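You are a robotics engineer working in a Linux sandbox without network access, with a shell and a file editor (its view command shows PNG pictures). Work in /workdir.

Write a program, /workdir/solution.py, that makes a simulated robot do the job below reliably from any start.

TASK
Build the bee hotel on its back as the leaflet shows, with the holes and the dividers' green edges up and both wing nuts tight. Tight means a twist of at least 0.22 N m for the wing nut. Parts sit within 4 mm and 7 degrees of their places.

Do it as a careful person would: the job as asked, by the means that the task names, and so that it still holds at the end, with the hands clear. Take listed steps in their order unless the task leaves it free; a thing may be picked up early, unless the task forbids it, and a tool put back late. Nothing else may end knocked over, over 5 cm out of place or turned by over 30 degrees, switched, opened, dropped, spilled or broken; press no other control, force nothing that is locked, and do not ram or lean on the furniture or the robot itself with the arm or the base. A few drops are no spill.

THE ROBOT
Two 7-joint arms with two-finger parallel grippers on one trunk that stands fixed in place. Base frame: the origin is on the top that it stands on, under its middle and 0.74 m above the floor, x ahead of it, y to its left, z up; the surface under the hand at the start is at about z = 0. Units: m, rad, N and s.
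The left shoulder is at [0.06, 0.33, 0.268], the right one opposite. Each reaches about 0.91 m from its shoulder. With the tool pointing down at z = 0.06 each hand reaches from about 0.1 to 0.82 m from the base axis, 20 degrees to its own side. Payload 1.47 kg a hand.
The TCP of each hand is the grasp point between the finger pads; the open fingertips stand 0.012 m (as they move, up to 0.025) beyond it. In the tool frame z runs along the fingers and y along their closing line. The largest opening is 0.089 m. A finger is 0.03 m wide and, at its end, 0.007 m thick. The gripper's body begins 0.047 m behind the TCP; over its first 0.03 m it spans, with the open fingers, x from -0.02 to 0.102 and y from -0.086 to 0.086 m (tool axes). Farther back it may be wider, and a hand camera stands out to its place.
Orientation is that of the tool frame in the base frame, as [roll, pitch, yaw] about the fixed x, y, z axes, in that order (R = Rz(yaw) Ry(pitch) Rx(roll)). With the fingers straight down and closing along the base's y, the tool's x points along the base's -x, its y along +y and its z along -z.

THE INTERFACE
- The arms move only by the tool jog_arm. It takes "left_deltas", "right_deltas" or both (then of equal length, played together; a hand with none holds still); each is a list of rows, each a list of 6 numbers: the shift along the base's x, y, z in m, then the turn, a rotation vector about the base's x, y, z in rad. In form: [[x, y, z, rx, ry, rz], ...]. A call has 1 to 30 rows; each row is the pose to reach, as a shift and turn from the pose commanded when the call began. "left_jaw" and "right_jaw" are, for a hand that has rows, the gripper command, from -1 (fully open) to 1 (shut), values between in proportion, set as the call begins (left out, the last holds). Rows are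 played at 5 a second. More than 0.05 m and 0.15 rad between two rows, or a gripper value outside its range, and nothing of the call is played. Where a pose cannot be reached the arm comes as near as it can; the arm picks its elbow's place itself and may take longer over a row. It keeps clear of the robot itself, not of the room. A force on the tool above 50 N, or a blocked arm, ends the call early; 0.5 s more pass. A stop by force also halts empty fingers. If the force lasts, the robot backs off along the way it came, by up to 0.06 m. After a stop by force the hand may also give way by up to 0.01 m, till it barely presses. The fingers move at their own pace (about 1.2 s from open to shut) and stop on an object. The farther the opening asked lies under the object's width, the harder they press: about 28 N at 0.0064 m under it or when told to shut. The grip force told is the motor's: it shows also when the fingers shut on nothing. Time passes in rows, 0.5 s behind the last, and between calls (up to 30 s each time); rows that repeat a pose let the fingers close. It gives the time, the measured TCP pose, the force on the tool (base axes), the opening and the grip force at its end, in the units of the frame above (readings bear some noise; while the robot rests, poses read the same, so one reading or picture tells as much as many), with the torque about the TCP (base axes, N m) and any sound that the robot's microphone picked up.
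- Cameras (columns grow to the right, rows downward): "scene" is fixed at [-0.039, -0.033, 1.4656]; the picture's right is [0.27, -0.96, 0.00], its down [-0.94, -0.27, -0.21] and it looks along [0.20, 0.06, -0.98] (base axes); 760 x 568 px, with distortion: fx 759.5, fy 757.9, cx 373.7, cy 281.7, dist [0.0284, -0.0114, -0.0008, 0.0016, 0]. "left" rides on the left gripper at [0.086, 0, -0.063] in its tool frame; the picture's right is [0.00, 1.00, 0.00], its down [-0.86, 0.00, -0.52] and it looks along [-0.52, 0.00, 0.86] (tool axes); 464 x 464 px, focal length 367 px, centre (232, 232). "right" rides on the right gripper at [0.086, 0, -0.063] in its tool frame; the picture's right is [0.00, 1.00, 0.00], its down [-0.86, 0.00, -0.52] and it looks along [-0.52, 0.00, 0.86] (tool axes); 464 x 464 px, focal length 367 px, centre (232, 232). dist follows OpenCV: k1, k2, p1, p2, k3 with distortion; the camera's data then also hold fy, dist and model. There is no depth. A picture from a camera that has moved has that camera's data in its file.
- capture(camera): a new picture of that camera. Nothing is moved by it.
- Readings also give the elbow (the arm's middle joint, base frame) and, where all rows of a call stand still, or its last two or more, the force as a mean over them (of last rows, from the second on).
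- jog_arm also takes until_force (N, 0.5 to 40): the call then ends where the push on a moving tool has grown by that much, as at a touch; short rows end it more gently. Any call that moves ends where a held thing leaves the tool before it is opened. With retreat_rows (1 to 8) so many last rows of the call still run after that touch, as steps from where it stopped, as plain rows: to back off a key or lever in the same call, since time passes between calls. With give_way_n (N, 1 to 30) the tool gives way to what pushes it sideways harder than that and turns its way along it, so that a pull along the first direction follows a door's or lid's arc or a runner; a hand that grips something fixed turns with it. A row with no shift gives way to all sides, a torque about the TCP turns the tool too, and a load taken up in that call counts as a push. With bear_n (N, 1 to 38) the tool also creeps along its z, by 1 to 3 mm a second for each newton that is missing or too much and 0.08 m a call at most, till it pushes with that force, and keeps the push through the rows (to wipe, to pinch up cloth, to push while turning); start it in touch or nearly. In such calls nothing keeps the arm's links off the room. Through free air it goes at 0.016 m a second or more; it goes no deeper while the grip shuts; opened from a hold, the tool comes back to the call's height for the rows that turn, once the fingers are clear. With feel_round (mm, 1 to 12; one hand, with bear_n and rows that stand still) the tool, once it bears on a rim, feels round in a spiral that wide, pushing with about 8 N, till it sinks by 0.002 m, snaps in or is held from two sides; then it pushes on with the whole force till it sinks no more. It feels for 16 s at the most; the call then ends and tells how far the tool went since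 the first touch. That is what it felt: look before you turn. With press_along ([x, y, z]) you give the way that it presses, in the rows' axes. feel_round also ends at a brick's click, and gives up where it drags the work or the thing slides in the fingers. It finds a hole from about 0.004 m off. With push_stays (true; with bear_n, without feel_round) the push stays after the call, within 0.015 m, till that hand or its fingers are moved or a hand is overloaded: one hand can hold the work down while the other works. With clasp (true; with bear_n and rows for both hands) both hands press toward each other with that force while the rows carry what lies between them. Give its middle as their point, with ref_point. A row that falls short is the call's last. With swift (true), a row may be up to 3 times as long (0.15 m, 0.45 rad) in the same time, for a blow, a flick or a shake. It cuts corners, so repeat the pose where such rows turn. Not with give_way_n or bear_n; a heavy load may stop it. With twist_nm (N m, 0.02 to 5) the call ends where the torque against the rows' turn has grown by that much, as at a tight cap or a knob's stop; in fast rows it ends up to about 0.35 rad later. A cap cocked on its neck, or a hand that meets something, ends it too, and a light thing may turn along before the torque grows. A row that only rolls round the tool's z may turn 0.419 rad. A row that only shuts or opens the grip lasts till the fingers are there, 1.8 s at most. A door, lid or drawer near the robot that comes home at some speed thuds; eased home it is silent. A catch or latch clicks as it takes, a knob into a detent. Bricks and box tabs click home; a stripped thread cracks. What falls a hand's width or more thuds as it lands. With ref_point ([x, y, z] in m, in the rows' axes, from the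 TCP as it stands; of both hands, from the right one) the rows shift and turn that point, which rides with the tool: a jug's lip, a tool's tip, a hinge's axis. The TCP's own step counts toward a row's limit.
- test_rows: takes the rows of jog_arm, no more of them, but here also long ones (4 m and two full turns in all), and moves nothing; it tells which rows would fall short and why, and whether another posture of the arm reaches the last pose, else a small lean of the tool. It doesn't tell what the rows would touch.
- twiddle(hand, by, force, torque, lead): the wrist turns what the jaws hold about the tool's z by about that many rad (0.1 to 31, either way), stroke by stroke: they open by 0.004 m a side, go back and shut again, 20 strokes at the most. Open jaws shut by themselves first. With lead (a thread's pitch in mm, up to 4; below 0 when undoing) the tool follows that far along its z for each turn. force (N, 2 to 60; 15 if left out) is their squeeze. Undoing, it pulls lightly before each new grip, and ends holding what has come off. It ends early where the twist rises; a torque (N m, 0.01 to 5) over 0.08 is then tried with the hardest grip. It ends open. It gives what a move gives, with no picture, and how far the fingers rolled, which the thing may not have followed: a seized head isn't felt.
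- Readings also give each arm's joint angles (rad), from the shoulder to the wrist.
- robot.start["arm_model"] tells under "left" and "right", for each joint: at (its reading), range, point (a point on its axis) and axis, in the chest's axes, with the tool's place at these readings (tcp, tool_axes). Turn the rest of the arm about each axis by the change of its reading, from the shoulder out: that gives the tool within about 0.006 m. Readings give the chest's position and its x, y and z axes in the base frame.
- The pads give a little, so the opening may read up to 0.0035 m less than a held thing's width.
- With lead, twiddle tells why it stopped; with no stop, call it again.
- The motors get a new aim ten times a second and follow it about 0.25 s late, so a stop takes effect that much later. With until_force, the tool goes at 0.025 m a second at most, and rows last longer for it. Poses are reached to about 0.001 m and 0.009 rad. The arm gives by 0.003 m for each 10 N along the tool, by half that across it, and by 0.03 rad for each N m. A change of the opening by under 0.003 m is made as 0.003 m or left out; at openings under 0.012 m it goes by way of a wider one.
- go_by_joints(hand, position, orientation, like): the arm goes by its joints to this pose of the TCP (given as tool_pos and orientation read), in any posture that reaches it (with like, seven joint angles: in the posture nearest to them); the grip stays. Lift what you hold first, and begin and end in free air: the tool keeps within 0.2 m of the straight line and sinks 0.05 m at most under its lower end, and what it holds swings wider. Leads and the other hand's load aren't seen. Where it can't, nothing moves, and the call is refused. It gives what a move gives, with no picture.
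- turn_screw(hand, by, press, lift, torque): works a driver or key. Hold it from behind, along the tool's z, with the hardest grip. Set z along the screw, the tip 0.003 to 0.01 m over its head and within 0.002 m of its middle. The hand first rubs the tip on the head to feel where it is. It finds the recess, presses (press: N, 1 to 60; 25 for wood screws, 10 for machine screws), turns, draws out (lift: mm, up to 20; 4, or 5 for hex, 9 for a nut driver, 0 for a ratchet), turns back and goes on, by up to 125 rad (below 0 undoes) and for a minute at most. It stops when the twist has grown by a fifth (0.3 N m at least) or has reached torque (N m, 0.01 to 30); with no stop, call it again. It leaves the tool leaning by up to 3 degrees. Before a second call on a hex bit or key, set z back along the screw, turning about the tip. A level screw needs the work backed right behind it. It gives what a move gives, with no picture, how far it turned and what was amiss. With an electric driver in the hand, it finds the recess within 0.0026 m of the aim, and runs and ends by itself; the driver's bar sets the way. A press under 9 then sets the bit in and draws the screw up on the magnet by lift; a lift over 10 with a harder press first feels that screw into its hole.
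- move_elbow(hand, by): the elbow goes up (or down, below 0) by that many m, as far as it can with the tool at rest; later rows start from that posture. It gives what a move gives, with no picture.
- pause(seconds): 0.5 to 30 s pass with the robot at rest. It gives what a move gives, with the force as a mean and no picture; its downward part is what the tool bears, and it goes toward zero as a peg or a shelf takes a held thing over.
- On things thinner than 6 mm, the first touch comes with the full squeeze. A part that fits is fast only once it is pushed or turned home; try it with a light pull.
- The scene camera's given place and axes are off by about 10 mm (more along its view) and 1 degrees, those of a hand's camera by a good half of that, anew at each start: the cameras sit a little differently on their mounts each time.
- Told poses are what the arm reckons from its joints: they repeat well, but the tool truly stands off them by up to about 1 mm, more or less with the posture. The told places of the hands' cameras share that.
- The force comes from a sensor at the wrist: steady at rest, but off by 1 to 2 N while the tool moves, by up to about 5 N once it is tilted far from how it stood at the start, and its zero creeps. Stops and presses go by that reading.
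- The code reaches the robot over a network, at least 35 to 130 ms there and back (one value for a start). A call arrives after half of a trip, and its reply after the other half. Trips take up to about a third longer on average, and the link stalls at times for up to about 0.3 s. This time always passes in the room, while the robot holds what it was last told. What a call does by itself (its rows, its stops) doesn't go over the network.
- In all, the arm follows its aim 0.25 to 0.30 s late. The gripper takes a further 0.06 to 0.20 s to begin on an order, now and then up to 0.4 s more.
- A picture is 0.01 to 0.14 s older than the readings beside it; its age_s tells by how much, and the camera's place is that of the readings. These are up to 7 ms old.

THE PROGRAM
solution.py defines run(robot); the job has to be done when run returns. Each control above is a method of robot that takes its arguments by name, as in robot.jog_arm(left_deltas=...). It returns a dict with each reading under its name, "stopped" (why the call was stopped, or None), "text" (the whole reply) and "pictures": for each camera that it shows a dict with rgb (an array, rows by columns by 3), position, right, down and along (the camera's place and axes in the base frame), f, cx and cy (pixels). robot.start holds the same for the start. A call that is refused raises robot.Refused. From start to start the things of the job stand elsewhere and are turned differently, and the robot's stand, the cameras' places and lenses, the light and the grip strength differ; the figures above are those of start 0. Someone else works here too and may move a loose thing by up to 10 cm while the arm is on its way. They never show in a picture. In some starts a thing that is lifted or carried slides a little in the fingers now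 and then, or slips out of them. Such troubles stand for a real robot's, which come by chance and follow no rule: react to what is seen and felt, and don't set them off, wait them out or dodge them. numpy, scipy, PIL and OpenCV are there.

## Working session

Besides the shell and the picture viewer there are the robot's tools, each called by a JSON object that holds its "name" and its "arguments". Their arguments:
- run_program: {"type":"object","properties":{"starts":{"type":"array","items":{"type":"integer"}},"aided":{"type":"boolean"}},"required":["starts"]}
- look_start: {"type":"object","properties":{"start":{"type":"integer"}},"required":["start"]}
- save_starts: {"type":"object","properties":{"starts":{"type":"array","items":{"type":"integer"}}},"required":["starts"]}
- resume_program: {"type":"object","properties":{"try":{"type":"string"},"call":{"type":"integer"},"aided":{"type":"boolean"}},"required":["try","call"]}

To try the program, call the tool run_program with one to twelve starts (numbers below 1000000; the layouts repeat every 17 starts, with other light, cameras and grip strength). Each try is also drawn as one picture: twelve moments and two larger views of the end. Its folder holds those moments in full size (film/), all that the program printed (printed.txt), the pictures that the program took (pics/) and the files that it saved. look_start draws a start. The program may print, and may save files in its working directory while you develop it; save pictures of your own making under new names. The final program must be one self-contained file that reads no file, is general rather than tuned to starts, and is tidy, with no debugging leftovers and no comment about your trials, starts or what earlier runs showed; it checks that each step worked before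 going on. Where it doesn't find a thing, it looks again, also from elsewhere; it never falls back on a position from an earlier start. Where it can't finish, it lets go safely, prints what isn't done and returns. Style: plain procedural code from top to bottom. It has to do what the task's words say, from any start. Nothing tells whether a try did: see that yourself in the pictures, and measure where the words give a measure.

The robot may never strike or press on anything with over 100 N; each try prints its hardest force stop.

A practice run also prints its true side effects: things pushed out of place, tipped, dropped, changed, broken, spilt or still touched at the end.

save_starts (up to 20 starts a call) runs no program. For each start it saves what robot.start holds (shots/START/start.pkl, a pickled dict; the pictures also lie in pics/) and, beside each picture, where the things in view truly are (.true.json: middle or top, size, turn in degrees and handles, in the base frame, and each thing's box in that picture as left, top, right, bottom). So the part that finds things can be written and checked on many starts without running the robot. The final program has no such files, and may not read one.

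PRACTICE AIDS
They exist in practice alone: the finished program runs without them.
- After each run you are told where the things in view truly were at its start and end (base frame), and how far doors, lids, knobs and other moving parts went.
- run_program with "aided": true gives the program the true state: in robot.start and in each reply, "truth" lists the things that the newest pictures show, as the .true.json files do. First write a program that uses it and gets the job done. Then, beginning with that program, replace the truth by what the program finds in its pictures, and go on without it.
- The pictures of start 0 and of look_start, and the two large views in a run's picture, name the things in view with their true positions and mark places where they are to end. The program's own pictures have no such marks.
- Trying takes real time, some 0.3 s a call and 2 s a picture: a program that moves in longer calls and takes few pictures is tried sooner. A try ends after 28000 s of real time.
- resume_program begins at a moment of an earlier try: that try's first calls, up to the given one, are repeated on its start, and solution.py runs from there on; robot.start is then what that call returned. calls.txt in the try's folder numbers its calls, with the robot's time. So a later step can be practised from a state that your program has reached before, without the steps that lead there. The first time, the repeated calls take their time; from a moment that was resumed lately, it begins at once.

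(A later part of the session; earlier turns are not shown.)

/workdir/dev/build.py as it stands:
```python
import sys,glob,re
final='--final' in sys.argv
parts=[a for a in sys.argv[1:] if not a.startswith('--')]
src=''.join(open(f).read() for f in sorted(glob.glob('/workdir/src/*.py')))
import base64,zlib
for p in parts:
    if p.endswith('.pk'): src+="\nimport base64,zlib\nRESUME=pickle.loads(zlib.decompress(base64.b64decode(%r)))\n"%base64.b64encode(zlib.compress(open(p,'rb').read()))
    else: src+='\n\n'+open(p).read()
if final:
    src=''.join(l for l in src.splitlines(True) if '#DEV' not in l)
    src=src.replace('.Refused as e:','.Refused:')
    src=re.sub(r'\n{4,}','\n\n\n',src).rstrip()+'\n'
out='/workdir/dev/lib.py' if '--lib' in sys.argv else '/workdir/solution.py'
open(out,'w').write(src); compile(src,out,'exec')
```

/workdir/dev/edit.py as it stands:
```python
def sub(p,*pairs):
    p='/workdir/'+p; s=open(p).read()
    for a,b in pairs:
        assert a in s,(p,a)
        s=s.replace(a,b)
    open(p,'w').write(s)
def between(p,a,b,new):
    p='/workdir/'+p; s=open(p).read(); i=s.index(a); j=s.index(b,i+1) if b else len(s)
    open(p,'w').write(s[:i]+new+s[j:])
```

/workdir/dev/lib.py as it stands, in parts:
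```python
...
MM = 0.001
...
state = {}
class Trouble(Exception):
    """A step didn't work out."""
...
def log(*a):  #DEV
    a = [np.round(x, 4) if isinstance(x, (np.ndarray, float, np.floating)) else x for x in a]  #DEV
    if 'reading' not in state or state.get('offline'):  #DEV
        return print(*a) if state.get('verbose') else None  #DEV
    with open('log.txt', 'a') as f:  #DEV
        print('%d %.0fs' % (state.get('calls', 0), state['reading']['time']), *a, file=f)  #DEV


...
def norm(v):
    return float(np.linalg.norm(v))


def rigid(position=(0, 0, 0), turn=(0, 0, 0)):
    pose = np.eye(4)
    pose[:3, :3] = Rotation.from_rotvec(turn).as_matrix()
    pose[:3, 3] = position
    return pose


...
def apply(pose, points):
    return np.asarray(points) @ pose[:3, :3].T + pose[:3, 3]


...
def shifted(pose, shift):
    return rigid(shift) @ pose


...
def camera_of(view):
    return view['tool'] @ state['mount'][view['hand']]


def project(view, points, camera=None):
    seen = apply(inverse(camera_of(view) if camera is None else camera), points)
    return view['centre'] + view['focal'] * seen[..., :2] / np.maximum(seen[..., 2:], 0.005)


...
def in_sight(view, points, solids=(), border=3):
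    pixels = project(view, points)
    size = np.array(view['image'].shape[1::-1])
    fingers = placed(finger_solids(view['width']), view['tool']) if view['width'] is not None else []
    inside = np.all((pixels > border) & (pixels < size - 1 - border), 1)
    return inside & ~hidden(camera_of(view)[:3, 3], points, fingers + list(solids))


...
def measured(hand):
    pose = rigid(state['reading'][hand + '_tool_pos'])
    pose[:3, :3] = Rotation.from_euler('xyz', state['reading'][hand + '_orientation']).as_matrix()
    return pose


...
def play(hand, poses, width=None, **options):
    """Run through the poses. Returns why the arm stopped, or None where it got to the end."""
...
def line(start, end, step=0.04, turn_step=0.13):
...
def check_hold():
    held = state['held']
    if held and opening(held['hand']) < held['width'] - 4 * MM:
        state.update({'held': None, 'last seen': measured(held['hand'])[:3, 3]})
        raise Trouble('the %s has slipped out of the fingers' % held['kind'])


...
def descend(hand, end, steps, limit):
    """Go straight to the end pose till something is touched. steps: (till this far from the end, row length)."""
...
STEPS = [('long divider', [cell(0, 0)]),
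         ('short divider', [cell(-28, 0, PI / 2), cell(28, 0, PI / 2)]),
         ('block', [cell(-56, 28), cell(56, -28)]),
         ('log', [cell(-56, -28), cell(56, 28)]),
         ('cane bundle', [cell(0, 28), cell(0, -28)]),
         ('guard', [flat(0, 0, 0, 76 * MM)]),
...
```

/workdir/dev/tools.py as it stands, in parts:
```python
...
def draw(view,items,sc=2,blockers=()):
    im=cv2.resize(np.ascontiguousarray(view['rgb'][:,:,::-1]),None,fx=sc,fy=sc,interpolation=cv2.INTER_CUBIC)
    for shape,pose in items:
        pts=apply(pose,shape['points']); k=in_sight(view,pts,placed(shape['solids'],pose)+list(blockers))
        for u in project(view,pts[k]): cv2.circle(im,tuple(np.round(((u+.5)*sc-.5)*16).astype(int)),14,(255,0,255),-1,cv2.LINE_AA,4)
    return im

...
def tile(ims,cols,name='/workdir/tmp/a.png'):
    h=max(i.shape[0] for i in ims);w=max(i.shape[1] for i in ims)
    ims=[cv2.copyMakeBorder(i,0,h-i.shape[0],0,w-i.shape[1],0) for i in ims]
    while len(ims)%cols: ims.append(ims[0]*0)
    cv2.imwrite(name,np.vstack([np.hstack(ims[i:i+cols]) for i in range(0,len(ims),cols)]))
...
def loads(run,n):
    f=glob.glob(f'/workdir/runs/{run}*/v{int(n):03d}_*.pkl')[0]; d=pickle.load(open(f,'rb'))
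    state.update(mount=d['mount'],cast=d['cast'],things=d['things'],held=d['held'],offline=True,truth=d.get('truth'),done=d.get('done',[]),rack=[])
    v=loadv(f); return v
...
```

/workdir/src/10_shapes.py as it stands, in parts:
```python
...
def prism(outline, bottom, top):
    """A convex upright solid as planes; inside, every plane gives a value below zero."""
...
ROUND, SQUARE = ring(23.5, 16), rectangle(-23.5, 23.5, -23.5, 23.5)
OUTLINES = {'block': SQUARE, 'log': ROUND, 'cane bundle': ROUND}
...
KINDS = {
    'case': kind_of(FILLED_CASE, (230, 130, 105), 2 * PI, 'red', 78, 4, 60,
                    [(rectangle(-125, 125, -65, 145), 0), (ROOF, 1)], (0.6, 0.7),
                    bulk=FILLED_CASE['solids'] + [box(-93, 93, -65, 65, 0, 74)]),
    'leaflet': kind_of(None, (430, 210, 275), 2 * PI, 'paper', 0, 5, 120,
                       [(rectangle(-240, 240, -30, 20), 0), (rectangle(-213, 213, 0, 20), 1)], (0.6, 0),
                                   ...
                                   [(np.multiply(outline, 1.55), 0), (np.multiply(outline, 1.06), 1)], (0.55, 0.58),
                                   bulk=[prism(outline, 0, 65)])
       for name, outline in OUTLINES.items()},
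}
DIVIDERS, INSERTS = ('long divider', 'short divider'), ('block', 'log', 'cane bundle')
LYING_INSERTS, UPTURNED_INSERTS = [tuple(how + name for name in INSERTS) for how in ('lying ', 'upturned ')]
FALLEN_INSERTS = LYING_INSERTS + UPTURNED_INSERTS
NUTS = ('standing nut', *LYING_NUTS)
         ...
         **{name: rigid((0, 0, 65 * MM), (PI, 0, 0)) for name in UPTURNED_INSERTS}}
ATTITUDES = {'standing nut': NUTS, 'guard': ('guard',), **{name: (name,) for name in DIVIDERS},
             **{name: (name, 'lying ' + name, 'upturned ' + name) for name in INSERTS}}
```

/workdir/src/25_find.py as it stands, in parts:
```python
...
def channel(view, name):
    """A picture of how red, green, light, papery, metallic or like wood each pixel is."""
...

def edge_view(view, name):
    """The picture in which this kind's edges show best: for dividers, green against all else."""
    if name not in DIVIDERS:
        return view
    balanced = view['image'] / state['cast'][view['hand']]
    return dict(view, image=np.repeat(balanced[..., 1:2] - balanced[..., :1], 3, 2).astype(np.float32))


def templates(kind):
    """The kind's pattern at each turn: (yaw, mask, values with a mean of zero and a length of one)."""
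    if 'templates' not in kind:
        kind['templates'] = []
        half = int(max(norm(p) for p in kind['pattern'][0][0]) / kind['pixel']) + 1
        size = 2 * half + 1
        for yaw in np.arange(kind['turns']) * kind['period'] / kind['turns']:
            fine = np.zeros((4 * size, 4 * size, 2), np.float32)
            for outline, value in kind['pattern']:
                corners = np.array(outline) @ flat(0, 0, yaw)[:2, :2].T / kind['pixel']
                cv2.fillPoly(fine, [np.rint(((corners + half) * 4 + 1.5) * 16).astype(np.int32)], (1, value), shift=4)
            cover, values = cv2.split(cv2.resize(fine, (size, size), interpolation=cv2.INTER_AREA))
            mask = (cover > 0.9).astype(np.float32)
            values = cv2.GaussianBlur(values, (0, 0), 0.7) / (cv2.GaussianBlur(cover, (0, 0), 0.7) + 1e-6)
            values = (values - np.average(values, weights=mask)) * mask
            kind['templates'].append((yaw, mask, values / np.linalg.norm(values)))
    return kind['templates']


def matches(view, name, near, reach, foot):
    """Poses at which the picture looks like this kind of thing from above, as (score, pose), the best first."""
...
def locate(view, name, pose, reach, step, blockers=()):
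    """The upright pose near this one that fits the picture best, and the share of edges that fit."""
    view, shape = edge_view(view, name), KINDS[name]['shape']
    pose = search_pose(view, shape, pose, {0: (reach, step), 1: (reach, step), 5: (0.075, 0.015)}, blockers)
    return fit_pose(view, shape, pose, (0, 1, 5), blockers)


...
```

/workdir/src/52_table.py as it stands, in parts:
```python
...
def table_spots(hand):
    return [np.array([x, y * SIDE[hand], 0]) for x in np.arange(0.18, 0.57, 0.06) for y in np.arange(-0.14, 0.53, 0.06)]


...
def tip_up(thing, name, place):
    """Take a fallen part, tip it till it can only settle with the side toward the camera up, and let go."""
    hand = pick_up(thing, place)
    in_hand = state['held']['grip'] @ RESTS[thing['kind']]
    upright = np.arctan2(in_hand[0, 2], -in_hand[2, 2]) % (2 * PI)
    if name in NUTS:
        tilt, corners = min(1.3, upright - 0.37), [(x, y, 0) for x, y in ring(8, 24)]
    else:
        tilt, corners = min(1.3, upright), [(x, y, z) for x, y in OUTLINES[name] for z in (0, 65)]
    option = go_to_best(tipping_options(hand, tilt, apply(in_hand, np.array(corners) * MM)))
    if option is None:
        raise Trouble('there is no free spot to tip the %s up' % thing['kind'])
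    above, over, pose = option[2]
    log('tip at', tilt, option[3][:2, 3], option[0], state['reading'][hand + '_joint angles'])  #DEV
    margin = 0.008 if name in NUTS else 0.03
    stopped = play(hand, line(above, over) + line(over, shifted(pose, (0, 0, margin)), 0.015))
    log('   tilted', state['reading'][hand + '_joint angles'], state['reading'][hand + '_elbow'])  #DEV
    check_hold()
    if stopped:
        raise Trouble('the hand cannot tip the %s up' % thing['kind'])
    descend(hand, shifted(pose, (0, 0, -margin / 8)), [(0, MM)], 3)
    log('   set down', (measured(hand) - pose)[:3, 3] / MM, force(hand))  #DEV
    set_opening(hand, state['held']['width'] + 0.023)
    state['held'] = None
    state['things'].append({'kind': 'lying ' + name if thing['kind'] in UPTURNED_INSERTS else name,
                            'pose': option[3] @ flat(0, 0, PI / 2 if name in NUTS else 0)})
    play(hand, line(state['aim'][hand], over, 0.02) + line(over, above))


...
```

```bash
cd /workdir/runs && for s in 3 5; do echo == $s; grep -v "seen\|width\|tilted\|stop: \|checkp\|leaflet\|stock" 029_start$s/log.txt | sed 's/  */ /g' | cut -c1-125 | head -70; done; grep -h "holes?" 029*/log.txt | cut -c1-70
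```

```text
== 3
62 82s NOTE straighten right False [-1.319, -0.101, 2.269, 1.923, 0.086, 1.154, -1.963]
66 118s pick block right cost 0.0008 at [0.2355 0.2051] lean 0.0
70 121s near 0.032 1.0 [0.1557 0.2936] -0.0002 TRUE [0.5 0. 0.5] yaw 0.1 tilt 0
72 124s near 0 0.9861 [0.146 0.1411] 0.0001 TRUE [ 0.6 -0.2 0.5] yaw 0.1 tilt 0
77 135s lay at [ 0.48 -0.46] 0.7931
84 152s pick lying block right cost 0.1719 at [ 0.48 -0.46] lean 0.15
88 155s near 0.032 0.5347 [-0.6346 0.6835] -0.0129 TRUE [ 0.7 -0. 0.5] yaw 0.3 tilt 90
90 158s near 0 0.4724 [-0.0926 0.8197] -0.0383 TRUE [ 1.5 -0.3 0.5] yaw 2.5 tilt 90
95 166s tip at 1.3 [ 0.48 -0.4 ] 0.6724 [0.045, -0.119, -0.201, 2.255, -0.033, 1.0, -1.375]
98 178s set down [-0.0495 0.5361 0.2812] [-0.4 0.7 2.5]
100 182s NOTE upturned
103 186s NOTE fallen [('upturned block', array([ 0.48 , -0.402]))]
105 189s pick upturned block right cost 0.0559 at [ 0.4797 -0.4015] lean 0.0
109 192s near 0.032 0.4838 [0.0631 0.5846] -0.0039 TRUE [-0.1 -1. 0.5] yaw 0.7 tilt 180
111 195s near 0 0.5186 [0.1136 0.2474] -0.0081 TRUE [ 0.1 -1.2 0.5] yaw 1.1 tilt 180
116 204s tip at 1.3 [ 0.48 -0.46] 0.7931 [-0.11, -0.068, -0.187, 2.201, -0.014, 1.005, -1.384]
119 216s set down [ 0.1462 -0.5927 0.236 ] [-0.4 0.5 2.1]
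121 220s NOTE fallen [('lying block', array([ 0.48, -0.46]))]
123 222s pick lying block right cost 0.6719 at [ 0.48 -0.46] lean 0.15
124 222s holes? 0.117 0.3351 0.8477 0.3953
127 225s near 0.032 0.5601 [-0.4422 0.3668] -0.012 TRUE [0.8 0.2 0.5] yaw -89.0 tilt 90
129 228s near 0 0.5525 [-0.113 -1.2773] 0.0493 TRUE [-0.2 0.9 0.5] yaw 88.2 tilt 90
134 236s tip at 1.3 [ 0.48 -0.4 ] 0.6724 [-0.026, -0.113, -0.131, 2.248, -0.026, 1.007, -1.372]
137 247s set down [0.1505 0.3361 0.1812] [-0.3 0.9 1.8]
139 252s NOTE fallen []
141 258s pick block right cost 0.3033 at [ 0.48 -0.4 ] lean 0.0
145 261s near 0.032 1.0 [0.0102 0.0083] -0.0001 TRUE [0.6 0. 0.5] yaw -0.2 tilt 0
147 264s near 0 0.9861 [-0.6291 -0.1017] 0.0008 TRUE [0.7 0.7 0.5] yaw -0.2 tilt 0
153 281s NOTE set down [ 0.48 -0.4 ] [0. 0. 0.3458] [-0.4 -0.1 0.2]
158 290s pick log right cost 0.0 at [ 0.4759 -0.1845] lean 0.0
162 293s near 0.032 1.0 [ 0.2601 -0.0225] -0.0007 TRUE [ 0.5 -0.6 0.5] yaw -0.1 tilt 0
164 296s near 0 1.0 [ 0.1271 -0.4128] 0.0013 TRUE [ 0.1 -0.5 0.5] yaw -0.2 tilt 0
169 305s lay at [ 0.42 -0.52] 0.9792
176 323s pick lying log right cost 0.496 at [ 0.42 -0.52] lean 0.0
177 323s NOTE not recognised, share there 0.4151
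182 334s pick cane bundle right cost 0.0028 at [ 0.2734 -0.2297] lean 0.0
186 337s near 0.032 1.0 [0.2582 0.2111] -0.0005 TRUE [ 0.1 -0.5 0.5] yaw 0.3 tilt 0
188 340s near 0 1.0 [-0.0489 -0.1171] 0.0009 TRUE [ 0.2 -0.3 0.5] yaw 0.2 tilt 0
193 349s lay at [ 0.42 -0.52] 0.9792
199 360s pick lying cane bundle right cost 0.496 at [ 0.42 -0.52] lean 0.0
200 360s NOTE not recognised, share there 0.1352
== 5
60 80s test: [0.2228 0.1401 0.2416] (row 6: the arm would meet the other arm; short by 0.012 m and 0.105 rad; another posture
62 110s pick block right cost 0.0097 at [ 0.1228 -0.0993] lean 0.0
66 113s near 0.032 1.0 [0.2213 0.169 ] -0.0001 TRUE [ 0.4 -0.6 0.5] yaw -0.1 tilt 0
68 116s near 0 0.9306 [0.4652 0.0127] 0.0007 TRUE [ 0.1 -1. 0.5] yaw -0.1 tilt 0
73 126s lay at [ 0.48 -0.4 ] 0.6885
79 143s pick lying block right cost 0.1712 at [ 0.48 -0.4 ] lean 0.15
83 146s near 0.032 0.4796 [-0.098 0.6652] -0.0166 TRUE [ 0.4 -0.3 0.5] yaw -89.5 tilt 90
85 150s near 0 0.6234 [ 0.1961 -0.6265] 0.0198 TRUE [-0.3 -0.3 0.5] yaw 89.4 tilt 90
90 158s tip at 1.3 [ 0.48 -0.4 ] 0.6724 [-1.789, 0.668, 1.829, 2.204, -0.695, 1.229, -0.855]
93 169s set down [-0.0495 -0.0639 -0.2188] [ 0. -0.1 0.8]
95 174s NOTE upturned
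98 177s NOTE fallen [('upturned block', array([ 0.479, -0.405]))]
98 177s NOTE straighten right False [-2.243, 0.564, 2.265, 2.222, -0.565, 1.052, 0.435]
102 187s pick upturned block right cost 0.0025 at [ 0.4786 -0.405 ] lean 0.0
106 190s near 0.032 0.4971 [-0.2655 0.6367] 0.0152 TRUE [2.5 3.8 2.5] yaw -1.0 tilt 173
108 193s near 0 0.4836 [-0.1998 0.1469] 0.0126 TRUE [2.7 4. 2.5] yaw -1.8 tilt 173
113 203s tip at 1.3 [ 0.48 -0.4 ] 0.6885 [0.12, -0.12, -0.278, 2.251, -0.038, 1.004, -1.367]
116 214s set down [-0.131 -0.1231 -0.564 ] [0. 0. 0.9]
118 219s NOTE fallen [('lying block', array([ 0.48, -0.4 ]))]
120 221s pick lying block right cost 0.6712 at [ 0.48 -0.4 ] lean 0.15
121 221s holes? 0.1099 0.3275 0.8548 0.3832
124 224s near 0.032 0.5021 [-0.1321 -0.3537] 0.0114 TRUE [ 0.5 -0.4 0.5] yaw -1.4 tilt 90
126 227s near 0 0.6134 [-0.2169 0.4254] -0.0043 TRUE [ 0.9 -0.3 0.5] yaw -1.1 tilt 90
131 235s tip at 1.3 [ 0.48 -0.4 ] 0.6724 [0.131, -0.117, -0.284, 2.248, -0.045, 1.007, -1.365]
134 247s set down [-0.1495 -0.1639 -0.6188] [-0.1 0.1 1. ]
136 252s NOTE fallen []
138 258s pick block right cost 0.3033 at [ 0.48 -0.4 ] lean 0.0
142 261s near 0.032 1.0 [-0.0876 0.18 ] -0.0006 TRUE [0.3 0.1 0.5] yaw -0.1 tilt 0
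144 264s near 0 0.9722 [-0.5603 0.0043] -0.0012 TRUE [0.5 0.7 0.5] yaw -0.1 tilt 0
150 280s NOTE set down [ 0.48 -0.4 ] [0.2 0.1 0.0458] [-0.5 0.4 0.9]
155 289s pick log right cost 0.0017 at [ 0.3161 -0.2658] lean 0.0
159 292s near 0.032 1.0 [ 0.2881 -0.16 ] -0.0006 TRUE [-0.2 0.1 0.5] yaw -0.6 tilt 0
161 295s near 0 1.0 [-0.1448 0.2425] -0.0006 TRUE [-0. -0.1 0.5] yaw -0.5 tilt 0
166 304s lay at [ 0.48 -0.52] 0.9534
173 322s pick lying log right cost 0.496 at [ 0.48 -0.52] lean 0.0
174 322s NOTE not recognised, share there 0.5505
177 325s near 0.032 0.3886 [0.7309 0.2777] -0.0068 TRUE [-0.9 -2.4 0.5] yaw -89.6 tilt 90
179 328s near 0 0.3766 [-2.2215 0.8624] -0.0051 TRUE [ 1. -1.1 0.5] yaw -89.3 tilt 90
184 336s tip at 1.3 [ 0.48 -0.52] 0.937 [0.155, 0.005, -0.579, 2.117, 0.0, 1.025, -1.396]
186 346s set down [0.0918 0.085 2.1239] [0.1 0. 1.4]
188 351s NOTE upturned
191 354s NOTE fallen [('upturned log', array([ 0.477, -0.529]))]
193 358s pick upturned log right cost 0.0024 at [ 0.4765 -0.5294] lean 0.0
194 358s NOTE not recognised, share there 0.5222
197 362s near 0.032 0.3188 [-2.3233 0.1817] 0.0037 TRUE [ 0.8 -0.6 0.5] yaw 0.6 tilt 180
197 362s TROUBLE the upturned log is not between the fingers
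200 367s NOTE fallen [('upturned log', array([ 0.477, -0.53 ]))]
202 369s pick upturned log right cost 0.0119 at [ 0.477 -0.5299] lean 0.0
203 369s NOTE not recognised, share there 0.3599
203 369s TROUBLE the upturned log is not where it was
209 376s NOTE fallen [('upturned log', array([ 0.476, -0.53 ]))]
211 380s pick upturned log right cost 0.0034 at [ 0.4762 -0.5295] lean 0.0
212 380s NOTE not recognised, share there 0.4497
212 380s TROUBLE the upturned log is not where it was
218 388s NOTE fallen [('upturned log', array([ 0.477, -0.529]))]
220 392s pick upturned log right cost 0.0071 at [ 0.4766 -0.5294] lean 0.0
221 392s NOTE not recognised, share there 0.4289
221 392s TROUBLE the upturned log is not where it was
227 399s NOTE fallen [('upturned log', array([ 0.477, -0.53 ]))]
229 403s pick upturned log right cost 0.0143 at [ 0.4766 -0.5297] lean 0.0
230 403s NOTE not recognised, share there 0.4189
230 403s TROUBLE the upturned log is not where it was
236 410s NOTE fallen [('upturned log', array([ 0.478, -0.529]))]
238 414s pick upturned log right cost 0.0009 at [ 0.4776 -0.5295] lean 0.0
239 414s NOTE not recognised, share there 0.5037
242 418s near 0.032 0.2504 [-1.5087 0.5894] 0.017 TRUE [0.8 0.1 0.5] yaw 44.0 tilt 180
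242 418s TROUBLE the upturned log is not between the fingers
245 423s NOTE fallen [('upturned log', array([ 0.477, -0.529]))]
247 426s pick upturned log right cost 0.0181 at [ 0.4768 -0.5295] lean 0.0
248 426s NOTE not recognised, share there 0.4391
88 160s    holes? 0.1139 0.6776 0.9312 0.7277
147 274s    holes? 0.0862 0.2585 0.364 0.7103
209 396s    holes? 0.1124 0.1861 0.6655 0.2797
124 222s    holes? 0.117 0.3351 0.8477 0.3953
121 221s    holes? 0.1099 0.3275 0.8548 0.3832
86 159s    holes? 0.1101 0.7703 0.9187 0.8384
145 276s    holes? 0.1086 0.3527 0.4145 0.851
218 417s    holes? 0.127 0.2578 1.1125 0.2317
```

```bash
cd /workdir/dev && python3 - <<'EOF'
from tools import *
ims=[]
for r,n in (('029_start5',106),('029_start5',194),('029_start5',197),('029_start5',174),('029_start3',177),('029_start3',200)):
    v=loads(r,n); items=[(KINDS[t['kind']]['shape'],t['pose']) for t in state['things'] if t['kind'] in FALLEN_INSERTS]
    im=np.ascontiguousarray(draw(v,items,1.0)[::-1,::-1]); cv2.putText(im,r+' '+str(n),(5,20),0,0.6,(0,255,255),2); ims.append(im)
tile(ims,3)
EOF
```

```text
(no output)
```

View /workdir/tmp/a.png

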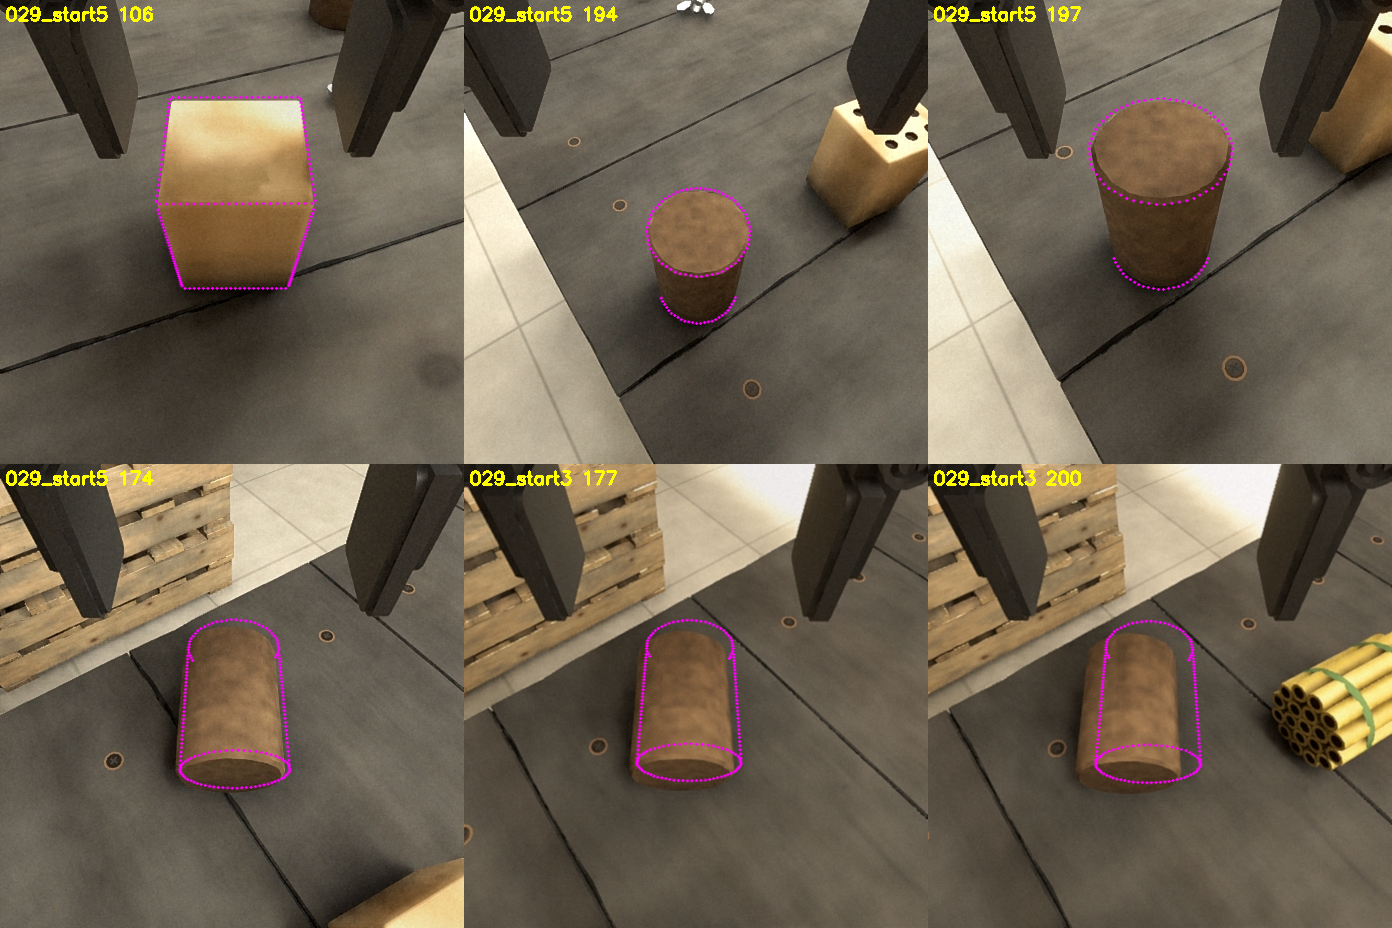

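```bash
cd /workdir/dev && cat > e.py <<'EOF'
from edit import *
between('src/25_find.py','def edge_view','def templates','''def edge_view(view, name, pose):
    """The picture in which this kind's edges show best. For dividers it is green against all else; the soft, dim
    edges of a fallen insert need more contrast and a coarser grain."""
    if name in DIVIDERS:
        balanced = view['image'] / state['cast'][view['hand']]
        return dict(view, image=np.repeat(balanced[..., 1:2] - balanced[..., :1], 3, 2).astype(np.float32))
    if name in FALLEN_INSERTS:
        image = np.dstack([100 * np.log(channel(view, 'light') + 0.1), 40 * channel(view, 'wood')])
        size = int(len(image) * min(1, norm((camera_of(view) - pose)[:3, 3]) / 0.4))
        scale = size / len(image)
        return dict(view, image=cv2.resize(image, (size, size), interpolation=cv2.INTER_AREA),
                    focal=view['focal'] * scale, centre=(view['centre'] + 0.5) * scale - 0.5)
    return view


''')
sub('src/25_find.py',("edge_view(view, name), KINDS","edge_view(view, name, pose), KINDS"))
sub('src/50_parts.py',("edge_view(view, name), KINDS","edge_view(view, name, start), KINDS"))
sub('src/52_table.py',("np.arange(-0.14, 0.53, 0.06)","np.arange(-0.14, 0.47, 0.06)"))
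EOF
python3 e.py && python3 build.py --lib && cat > x2.py <<'EOF'
from tools import *
import re,time,sys
from multiprocessing import Pool
def one(f):
    r,k=f.split('/')[-2],int(re.search(r'v(\d+)_',f)[1])
    v=loads(r+'/../'+r,k); out=[]
    if not v['truth'] or not v['hand'] in state['cast'] or k<70: return out
    for t in v['truth']:
        name=next((n for n in INSERTS if n in t['name']),None)
        if not name or t['tilt']<60 or t['centre'][2]>0.036 or (t['tilt']<100 and t['centre'][2]>0.027): continue
        if not in_sight(v,np.array([t['centre']]),border=50)[0] or state['held']: continue
        right=('lying ' if t['tilt']<100 else 'upturned ')+name; dist=norm(camera_of(v)[:3,3]-t['centre']); res={}
        for kind in ATTITUDES[name][1:]:
            res[kind==right]=(0,0,0)
            for score,pose in matches(v,kind,np.array(t['centre']),0.03,0):
                step=1.25*MM; p,share=locate(v,kind,pose,8*step,step)
                res[kind==right]=max(res[kind==right],(share,score,norm(p[:2,3]-t['centre'][:2])/MM))
        out.append((right,dist,*res[True],res[False][0],r[-9:],k))
    return out
fs=sorted(glob.glob('/workdir/runs/027*/v*pkl')+glob.glob('/workdir/runs/029*/v*pkl'))
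rows=sum(Pool(6).map(one,fs),[])
for kind in FALLEN_INSERTS:
    for lo,hi in ((0,0.16),(0.16,0.27),(0.27,0.6)):
        a=np.array([r[1:6] for r in rows if r[0]==kind and lo<r[1]<=hi])
        if len(a): print(kind[:12].ljust(12),lo,len(a),'share',np.percentile(a[:,1],[0,20,50]).round(2),'score',np.percentile(a[:,2],[0,50]).round(2),'err',np.percentile(a[:,3],[50,100]).round(1),'false',np.percentile(a[:,4],[50,100]).round(2),'wrong wins',int(np.sum(a[:,4]>np.maximum(a[:,1],0.58))))
print([(r[0][:9],r[6],r[7],round(r[2],2),round(r[5],2)) for r in rows if r[2]<0.6 or r[5]>r[2]])
EOF
nproc; python3 x2.py
```

```text
2
lying block  0 12 share [0.32 0.39 0.71] score [0.72 0.76] err [ 1.3 12.6] false [0.39 0.67] wrong wins 0
lying block  0.16 8 share [0.89 0.89 0.91] score [0.7  0.79] err [0.8 1.5] false [0.4  0.45] wrong wins 0
lying block  0.27 14 share [0.42 0.75 0.94] score [0.67 0.78] err [ 0.8 13.9] false [0.42 0.62] wrong wins 0
lying log    0 8 share [0.48 0.54 0.62] score [0.68 0.7 ] err [ 2.7 13.9] false [0.   0.66] wrong wins 1
lying log    0.16 9 share [0.71 0.72 0.74] score [0.74 0.78] err [1.5 1.8] false [0.25 0.34] wrong wins 0
lying log    0.27 11 share [0.83 0.84 0.88] score [0.79 0.91] err [0.7 1.6] false [0.31 0.43] wrong wins 0
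lying cane b 0 4 share [0.52 0.61 0.69] score [0.67 0.7 ] err [ 3.9 17.2] false [0.   0.42] wrong wins 0
lying cane b 0.16 4 share [0.77 0.77 0.78] score [0.76 0.76] err [1.1 1.2] false [0.43 0.49] wrong wins 0
lying cane b 0.27 9 share [0.63 0.7  0.9 ] score [0.74 0.95] err [0.8 5.7] false [0.46 0.48] wrong wins 0
upturned blo 0 2 share [0.68 0.7  0.72] score [0.74 0.76] err [0.9 1. ] false [0.4  0.42] wrong wins 0
upturned blo 0.16 1 share [1. 1. 1.] score [0.81 0.81] err [1.1 1.1] false [0.5 0.5] wrong wins 0
upturned blo 0.27 4 share [0.9  0.92 0.96] score [0.67 0.82] err [0.6 1. ] false [0.48 0.63] wrong wins 0
upturned log 0 9 share [0.43 0.45 0.48] score [0.61 0.62] err [11.7 12.1] false [0.46 0.54] wrong wins 0
upturned log 0.16 11 share [0.   0.69 0.73] score [0.   0.79] err [ 1.3 10.7] false [0.41 0.58] wrong wins 1
upturned log 0.27 31 share [0.   0.34 0.46] score [0.   0.62] err [ 3.1 25.5] false [0.39 0.7 ] wrong wins 7
upturned can 0 4 share [0.59 0.59 0.62] score [0.73 0.75] err [0.5 0.6] false [0.43 0.5 ] wrong wins 0
upturned can 0.16 2 share [0.67 0.68 0.7 ] score [0.72 0.75] err [0.2 0.3] false [0.31 0.32] wrong wins 0
[('upturned ', '27_start5', 144, 0.57, 0.41), ('lying blo', '27_start5', 147, 0.42, 0.42), ('upturned ', '27_start5', 153, 0, 0.58), ('lying blo', '27_start7', 152, 0.55, 0.53), ('lying blo', '27_start7', 169, 0.53, 0.33), ('lying blo', '29_start0', 96, 0.32, 0.57), ('lying log', '29_start0', 155, 0.48, 0.66), ('lying can', '29_start0', 214, 0.52, 0), ('upturned ', '29_start0', 230, 0.59, 0.37), ('upturned ', '29_start0', 232, 0.6, 0.4), ('lying blo', '29_start3', 88, 0.38, 0.5), ('lying blo', '29_start3', 127, 0.46, 0.39), ('lying blo', '29_start5', 124, 0.43, 0.38), ('lying log', '29_start5', 179, 0.54, 0), ('upturned ', '29_start5', 197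, 0.52, 0.34), ('upturned ', '29_start5', 242, 0.54, 0.41), ('upturned ', '29_start5', 297, 0, 0.32), ('upturned ', '29_start5', 300, 0.46, 0.54), ('upturned ', '29_start5', 303, 0.43, 0.43), ('upturned ', '29_start5', 309, 0.37, 0.4), ('upturned ', '29_start5', 312, 0.37, 0.68), ('upturned ', '29_start5', 315, 0.48, 0.54), ('upturned ', '29_start5', 321, 0.36, 0.41), ('upturned ', '29_start5', 324, 0.33, 0.7), ('upturned ', '29_start5', 327, 0.45, 0.53), ('upturned ', '29_start5', 333, 0.34, 0.4), ('upturned ', '29_start5', 336, 0.37, 0.67), ('upturned ', '29_start5', 339, 0.48, 0.43), ('upturned ', '29_start5', 345, 0.36, 0.4), ('upturned ', '29_start5', 348, 0.33, 0.7), ('upturned ', '29_start5', 351, 0.43, 0.41), ('upturned ', '29_start5', 357, 0.37, 0.39), ('upturned ', '29_start5', 360, 0.38, 0.69), ('upturned ', '29_start5', 363, 0.51, 0.46), ('upturned ', '29_start5', 369, 0.33, 0.36), ('upturned ', '29_start5', 372, 0.34, 0.66), ('upturned ', '29_start5', 375, 0.44, 0.46), ('upturned ', '29_start5', 381, 0.32, 0.4), ('upturned ', '29_start5', 384, 0.33, 0.68), ('upturned ', '29_start5', 387, 0.46, 0.49), ('lying blo', '29_start7', 92, 0.39, 0.46), ('lying log', '29_start7', 153, 0.56, 0), ('lying log', '29_start7', 164, 0.55, 0)]
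```

```bash
cd /workdir/dev && grep -n "upturned cane\|lying cane" ../runs/029_start0/log.txt | grep pick | cut -c1-90; python3 - <<'EOF'
from tools import *
import re
ims=[]
for r in ('029_start0','029_start7'):
  for l in open(f'/workdir/runs/{r}/log.txt'):
    if re.search('pick (upturned|lying) (cane|log)',l):
        v=loads(r,int(l.split()[0])+1); t=[t for t in state['things'] if t['kind'] in FALLEN_INSERTS][0]
        u=project(v,apply(t['pose'],(0,0,0.03)))
        crop=cv2.getRectSubPix(np.ascontiguousarray(v['rgb'][:,:,::-1]),(220,220),tuple(map(float,u)))
        ims.append(np.ascontiguousarray(crop[::-1,::-1]))
tile(ims,5)
EOF
```

```text
176:208 396s pick lying cane bundle right cost 0.3987 at [ 0.3592 -0.4592] lean 0.15
```

View /workdir/tmp/a.png

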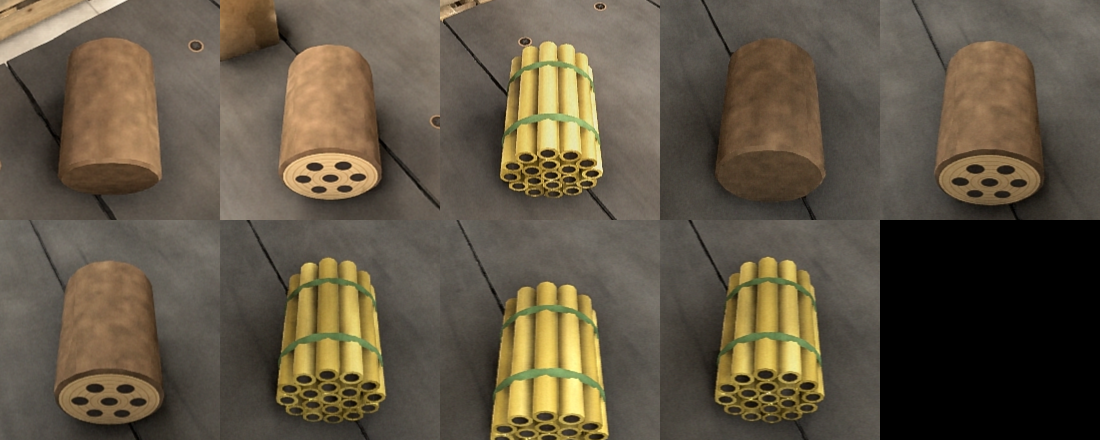

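```bash
cd /workdir/dev && python3 - <<'EOF'
from tools import *
import re
ims=[]
for r in ('029_start0','029_start7'):
  seen={0:0,180:0}
  for f in sorted(glob.glob(f'/workdir/runs/{r}/v*pkl')):
    v=loads(r,int(re.search(r'v(\d+)_',f)[1]))
    for t in v['truth'] or []:
        if 'cane' in t['name'] and t['tilt'] in seen and norm(camera_of(v)[:3,3]-t['centre'])<0.19 and seen[t['tilt']]<2 and in_sight(v,np.array([t['centre']]),border=90)[0] and not state['held']:
            seen[t['tilt']]+=1
            u=project(v,np.add(t['centre'],(0,0,0.015)))
            crop=np.ascontiguousarray(cv2.resize(cv2.getRectSubPix(np.ascontiguousarray(v['rgb'][:,:,::-1]),(240,240),tuple(map(float,u))),None,fx=1.3,fy=1.3)[::-1,::-1])
            cv2.putText(crop,str(t['tilt']),(5,20),0,0.6,(0,255,255),2); ims.append(crop)
tile(ims,4)
EOF
```

```text
(no output)
```

View /workdir/tmp/a.png

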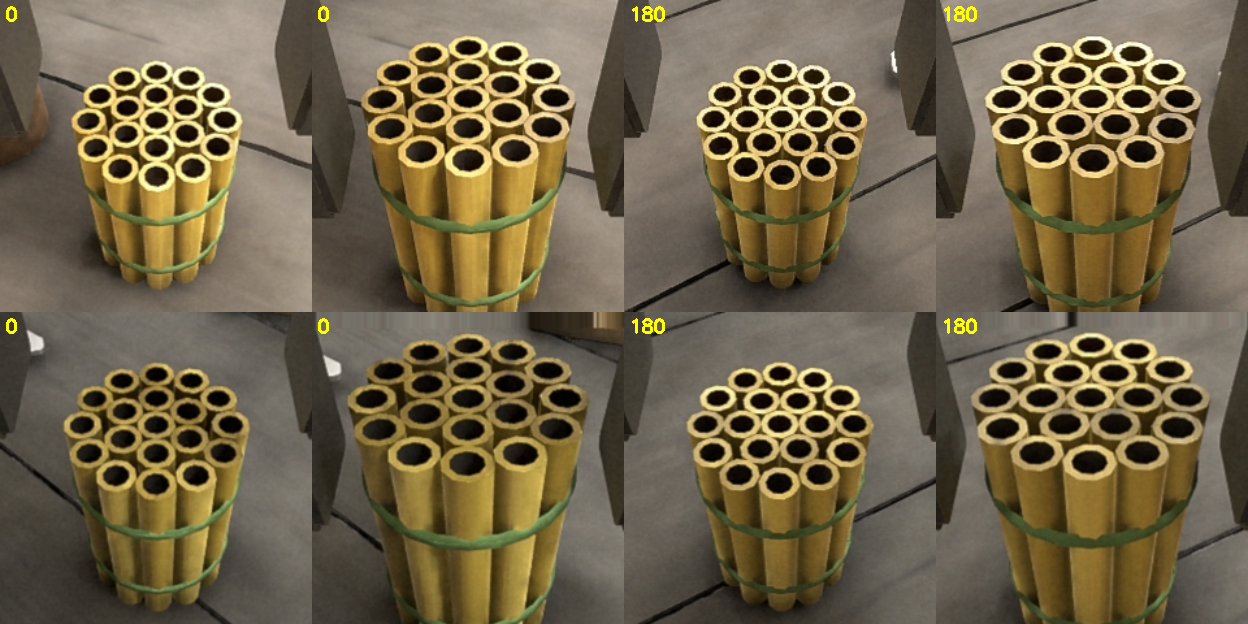

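```bash
cd /workdir/dev && cat > e.py <<'EOF'
from edit import *
sub('src/10_shapes.py',('''                                   bulk=[prism(outline, 0, 65)])
       for name, outline in OUTLINES.items()},''','''                                   bulk=[prism(outline, 0, 65)])
       for name, outline in (('block', SQUARE), ('log', ROUND))},'''),
('''LYING_INSERTS, UPTURNED_INSERTS = [tuple(how + name for name in INSERTS) for how in ('lying ', 'upturned ')]
''','''LYING_INSERTS, UPTURNED_INSERTS = ('lying block', 'lying log', 'lying cane bundle'), ('upturned block', 'upturned log')
'''))
between('src/10_shapes.py','ATTITUDES = {',None,'''ATTITUDES = {name: tuple(other for other in KINDS if other.endswith(name)) for name in ('guard',) + DIVIDERS + INSERTS}
ATTITUDES['standing nut'] = NUTS


''')
between('src/52_table.py','    margin = 0.008 if',"    log('   set down'",'''    stopped = play(hand, line(above, over))
    log('   tilted', state['reading'][hand + '_joint angles'], state['reading'][hand + '_elbow'])  #DEV
    if not stopped:
        descend(hand, shifted(pose, (0, 0, -2 * MM)), [(0.025, 0.005), (0, MM)], 4)
    check_hold()
    if (measured(hand) - pose)[2, 3] > 0.025:
        raise Trouble('the hand cannot tip the %s up' % thing['kind'])
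''')
EOF
python3 e.py && python3 build.py --lib && cat > askew.py <<'EOF'
_grips_for, _pick_up, _check = grips_for, pick_up, check_divider_grip
PLAN={0:[(0.1,0.008,1),(0.14,0.012,1),(-0.12,0.006,1)],1:[(0.045,0,0),(0.06,0,0),(-0.06,0,0)],2:[(0.03,0.003,0),(0.075,0.002,0),(0.04,0.002,0)],3:[(-0.05,0.012,1),(0.2,0.014,1),(0.1,0.01,0)]}
def pick_up(thing,place):
    global grips_for, check_divider_grip
    check_divider_grip=_check
    if state['mishaps']: return _pick_up(thing,place)
    pitch,up,checked=PLAN[state['plan']][len(state['done'])]
    off=rigid((0,0,0.018))@rigid(turn=(0,pitch,0))@rigid((0,0,-0.018))@rigid((up*np.sin(0.55),0,-up*np.cos(0.55)))
    def grips_for(name):
        w,g,gs=_grips_for(name); return w,g,[(c,p@off) for c,p in gs]
    try: hand=_pick_up(thing,place)
    finally: grips_for=_grips_for
    state['held']['grip']=off@state['held']['grip']; log('   NOTE askew',pitch,up,checked)
    if not checked:
        def check_divider_grip(view):
            state['mishaps']+=['']*20
            try: return _check(view)
            finally: del state['mishaps'][-20:]
    return hand
_begin=begin
def begin(robot):
    _begin(robot); del STEPS[2:]
    state['plan']=[0.3181,0,0,0].index(0.3181) if abs(robot.start['left_tool_pos'][0]-0.3181)<1e-4 else int(robot.start['left_tool_pos'][0]*1e4)%3+1
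EOF
cd .. && python3 dev/build.py dev/askew.py
```

```text
(no output)
```

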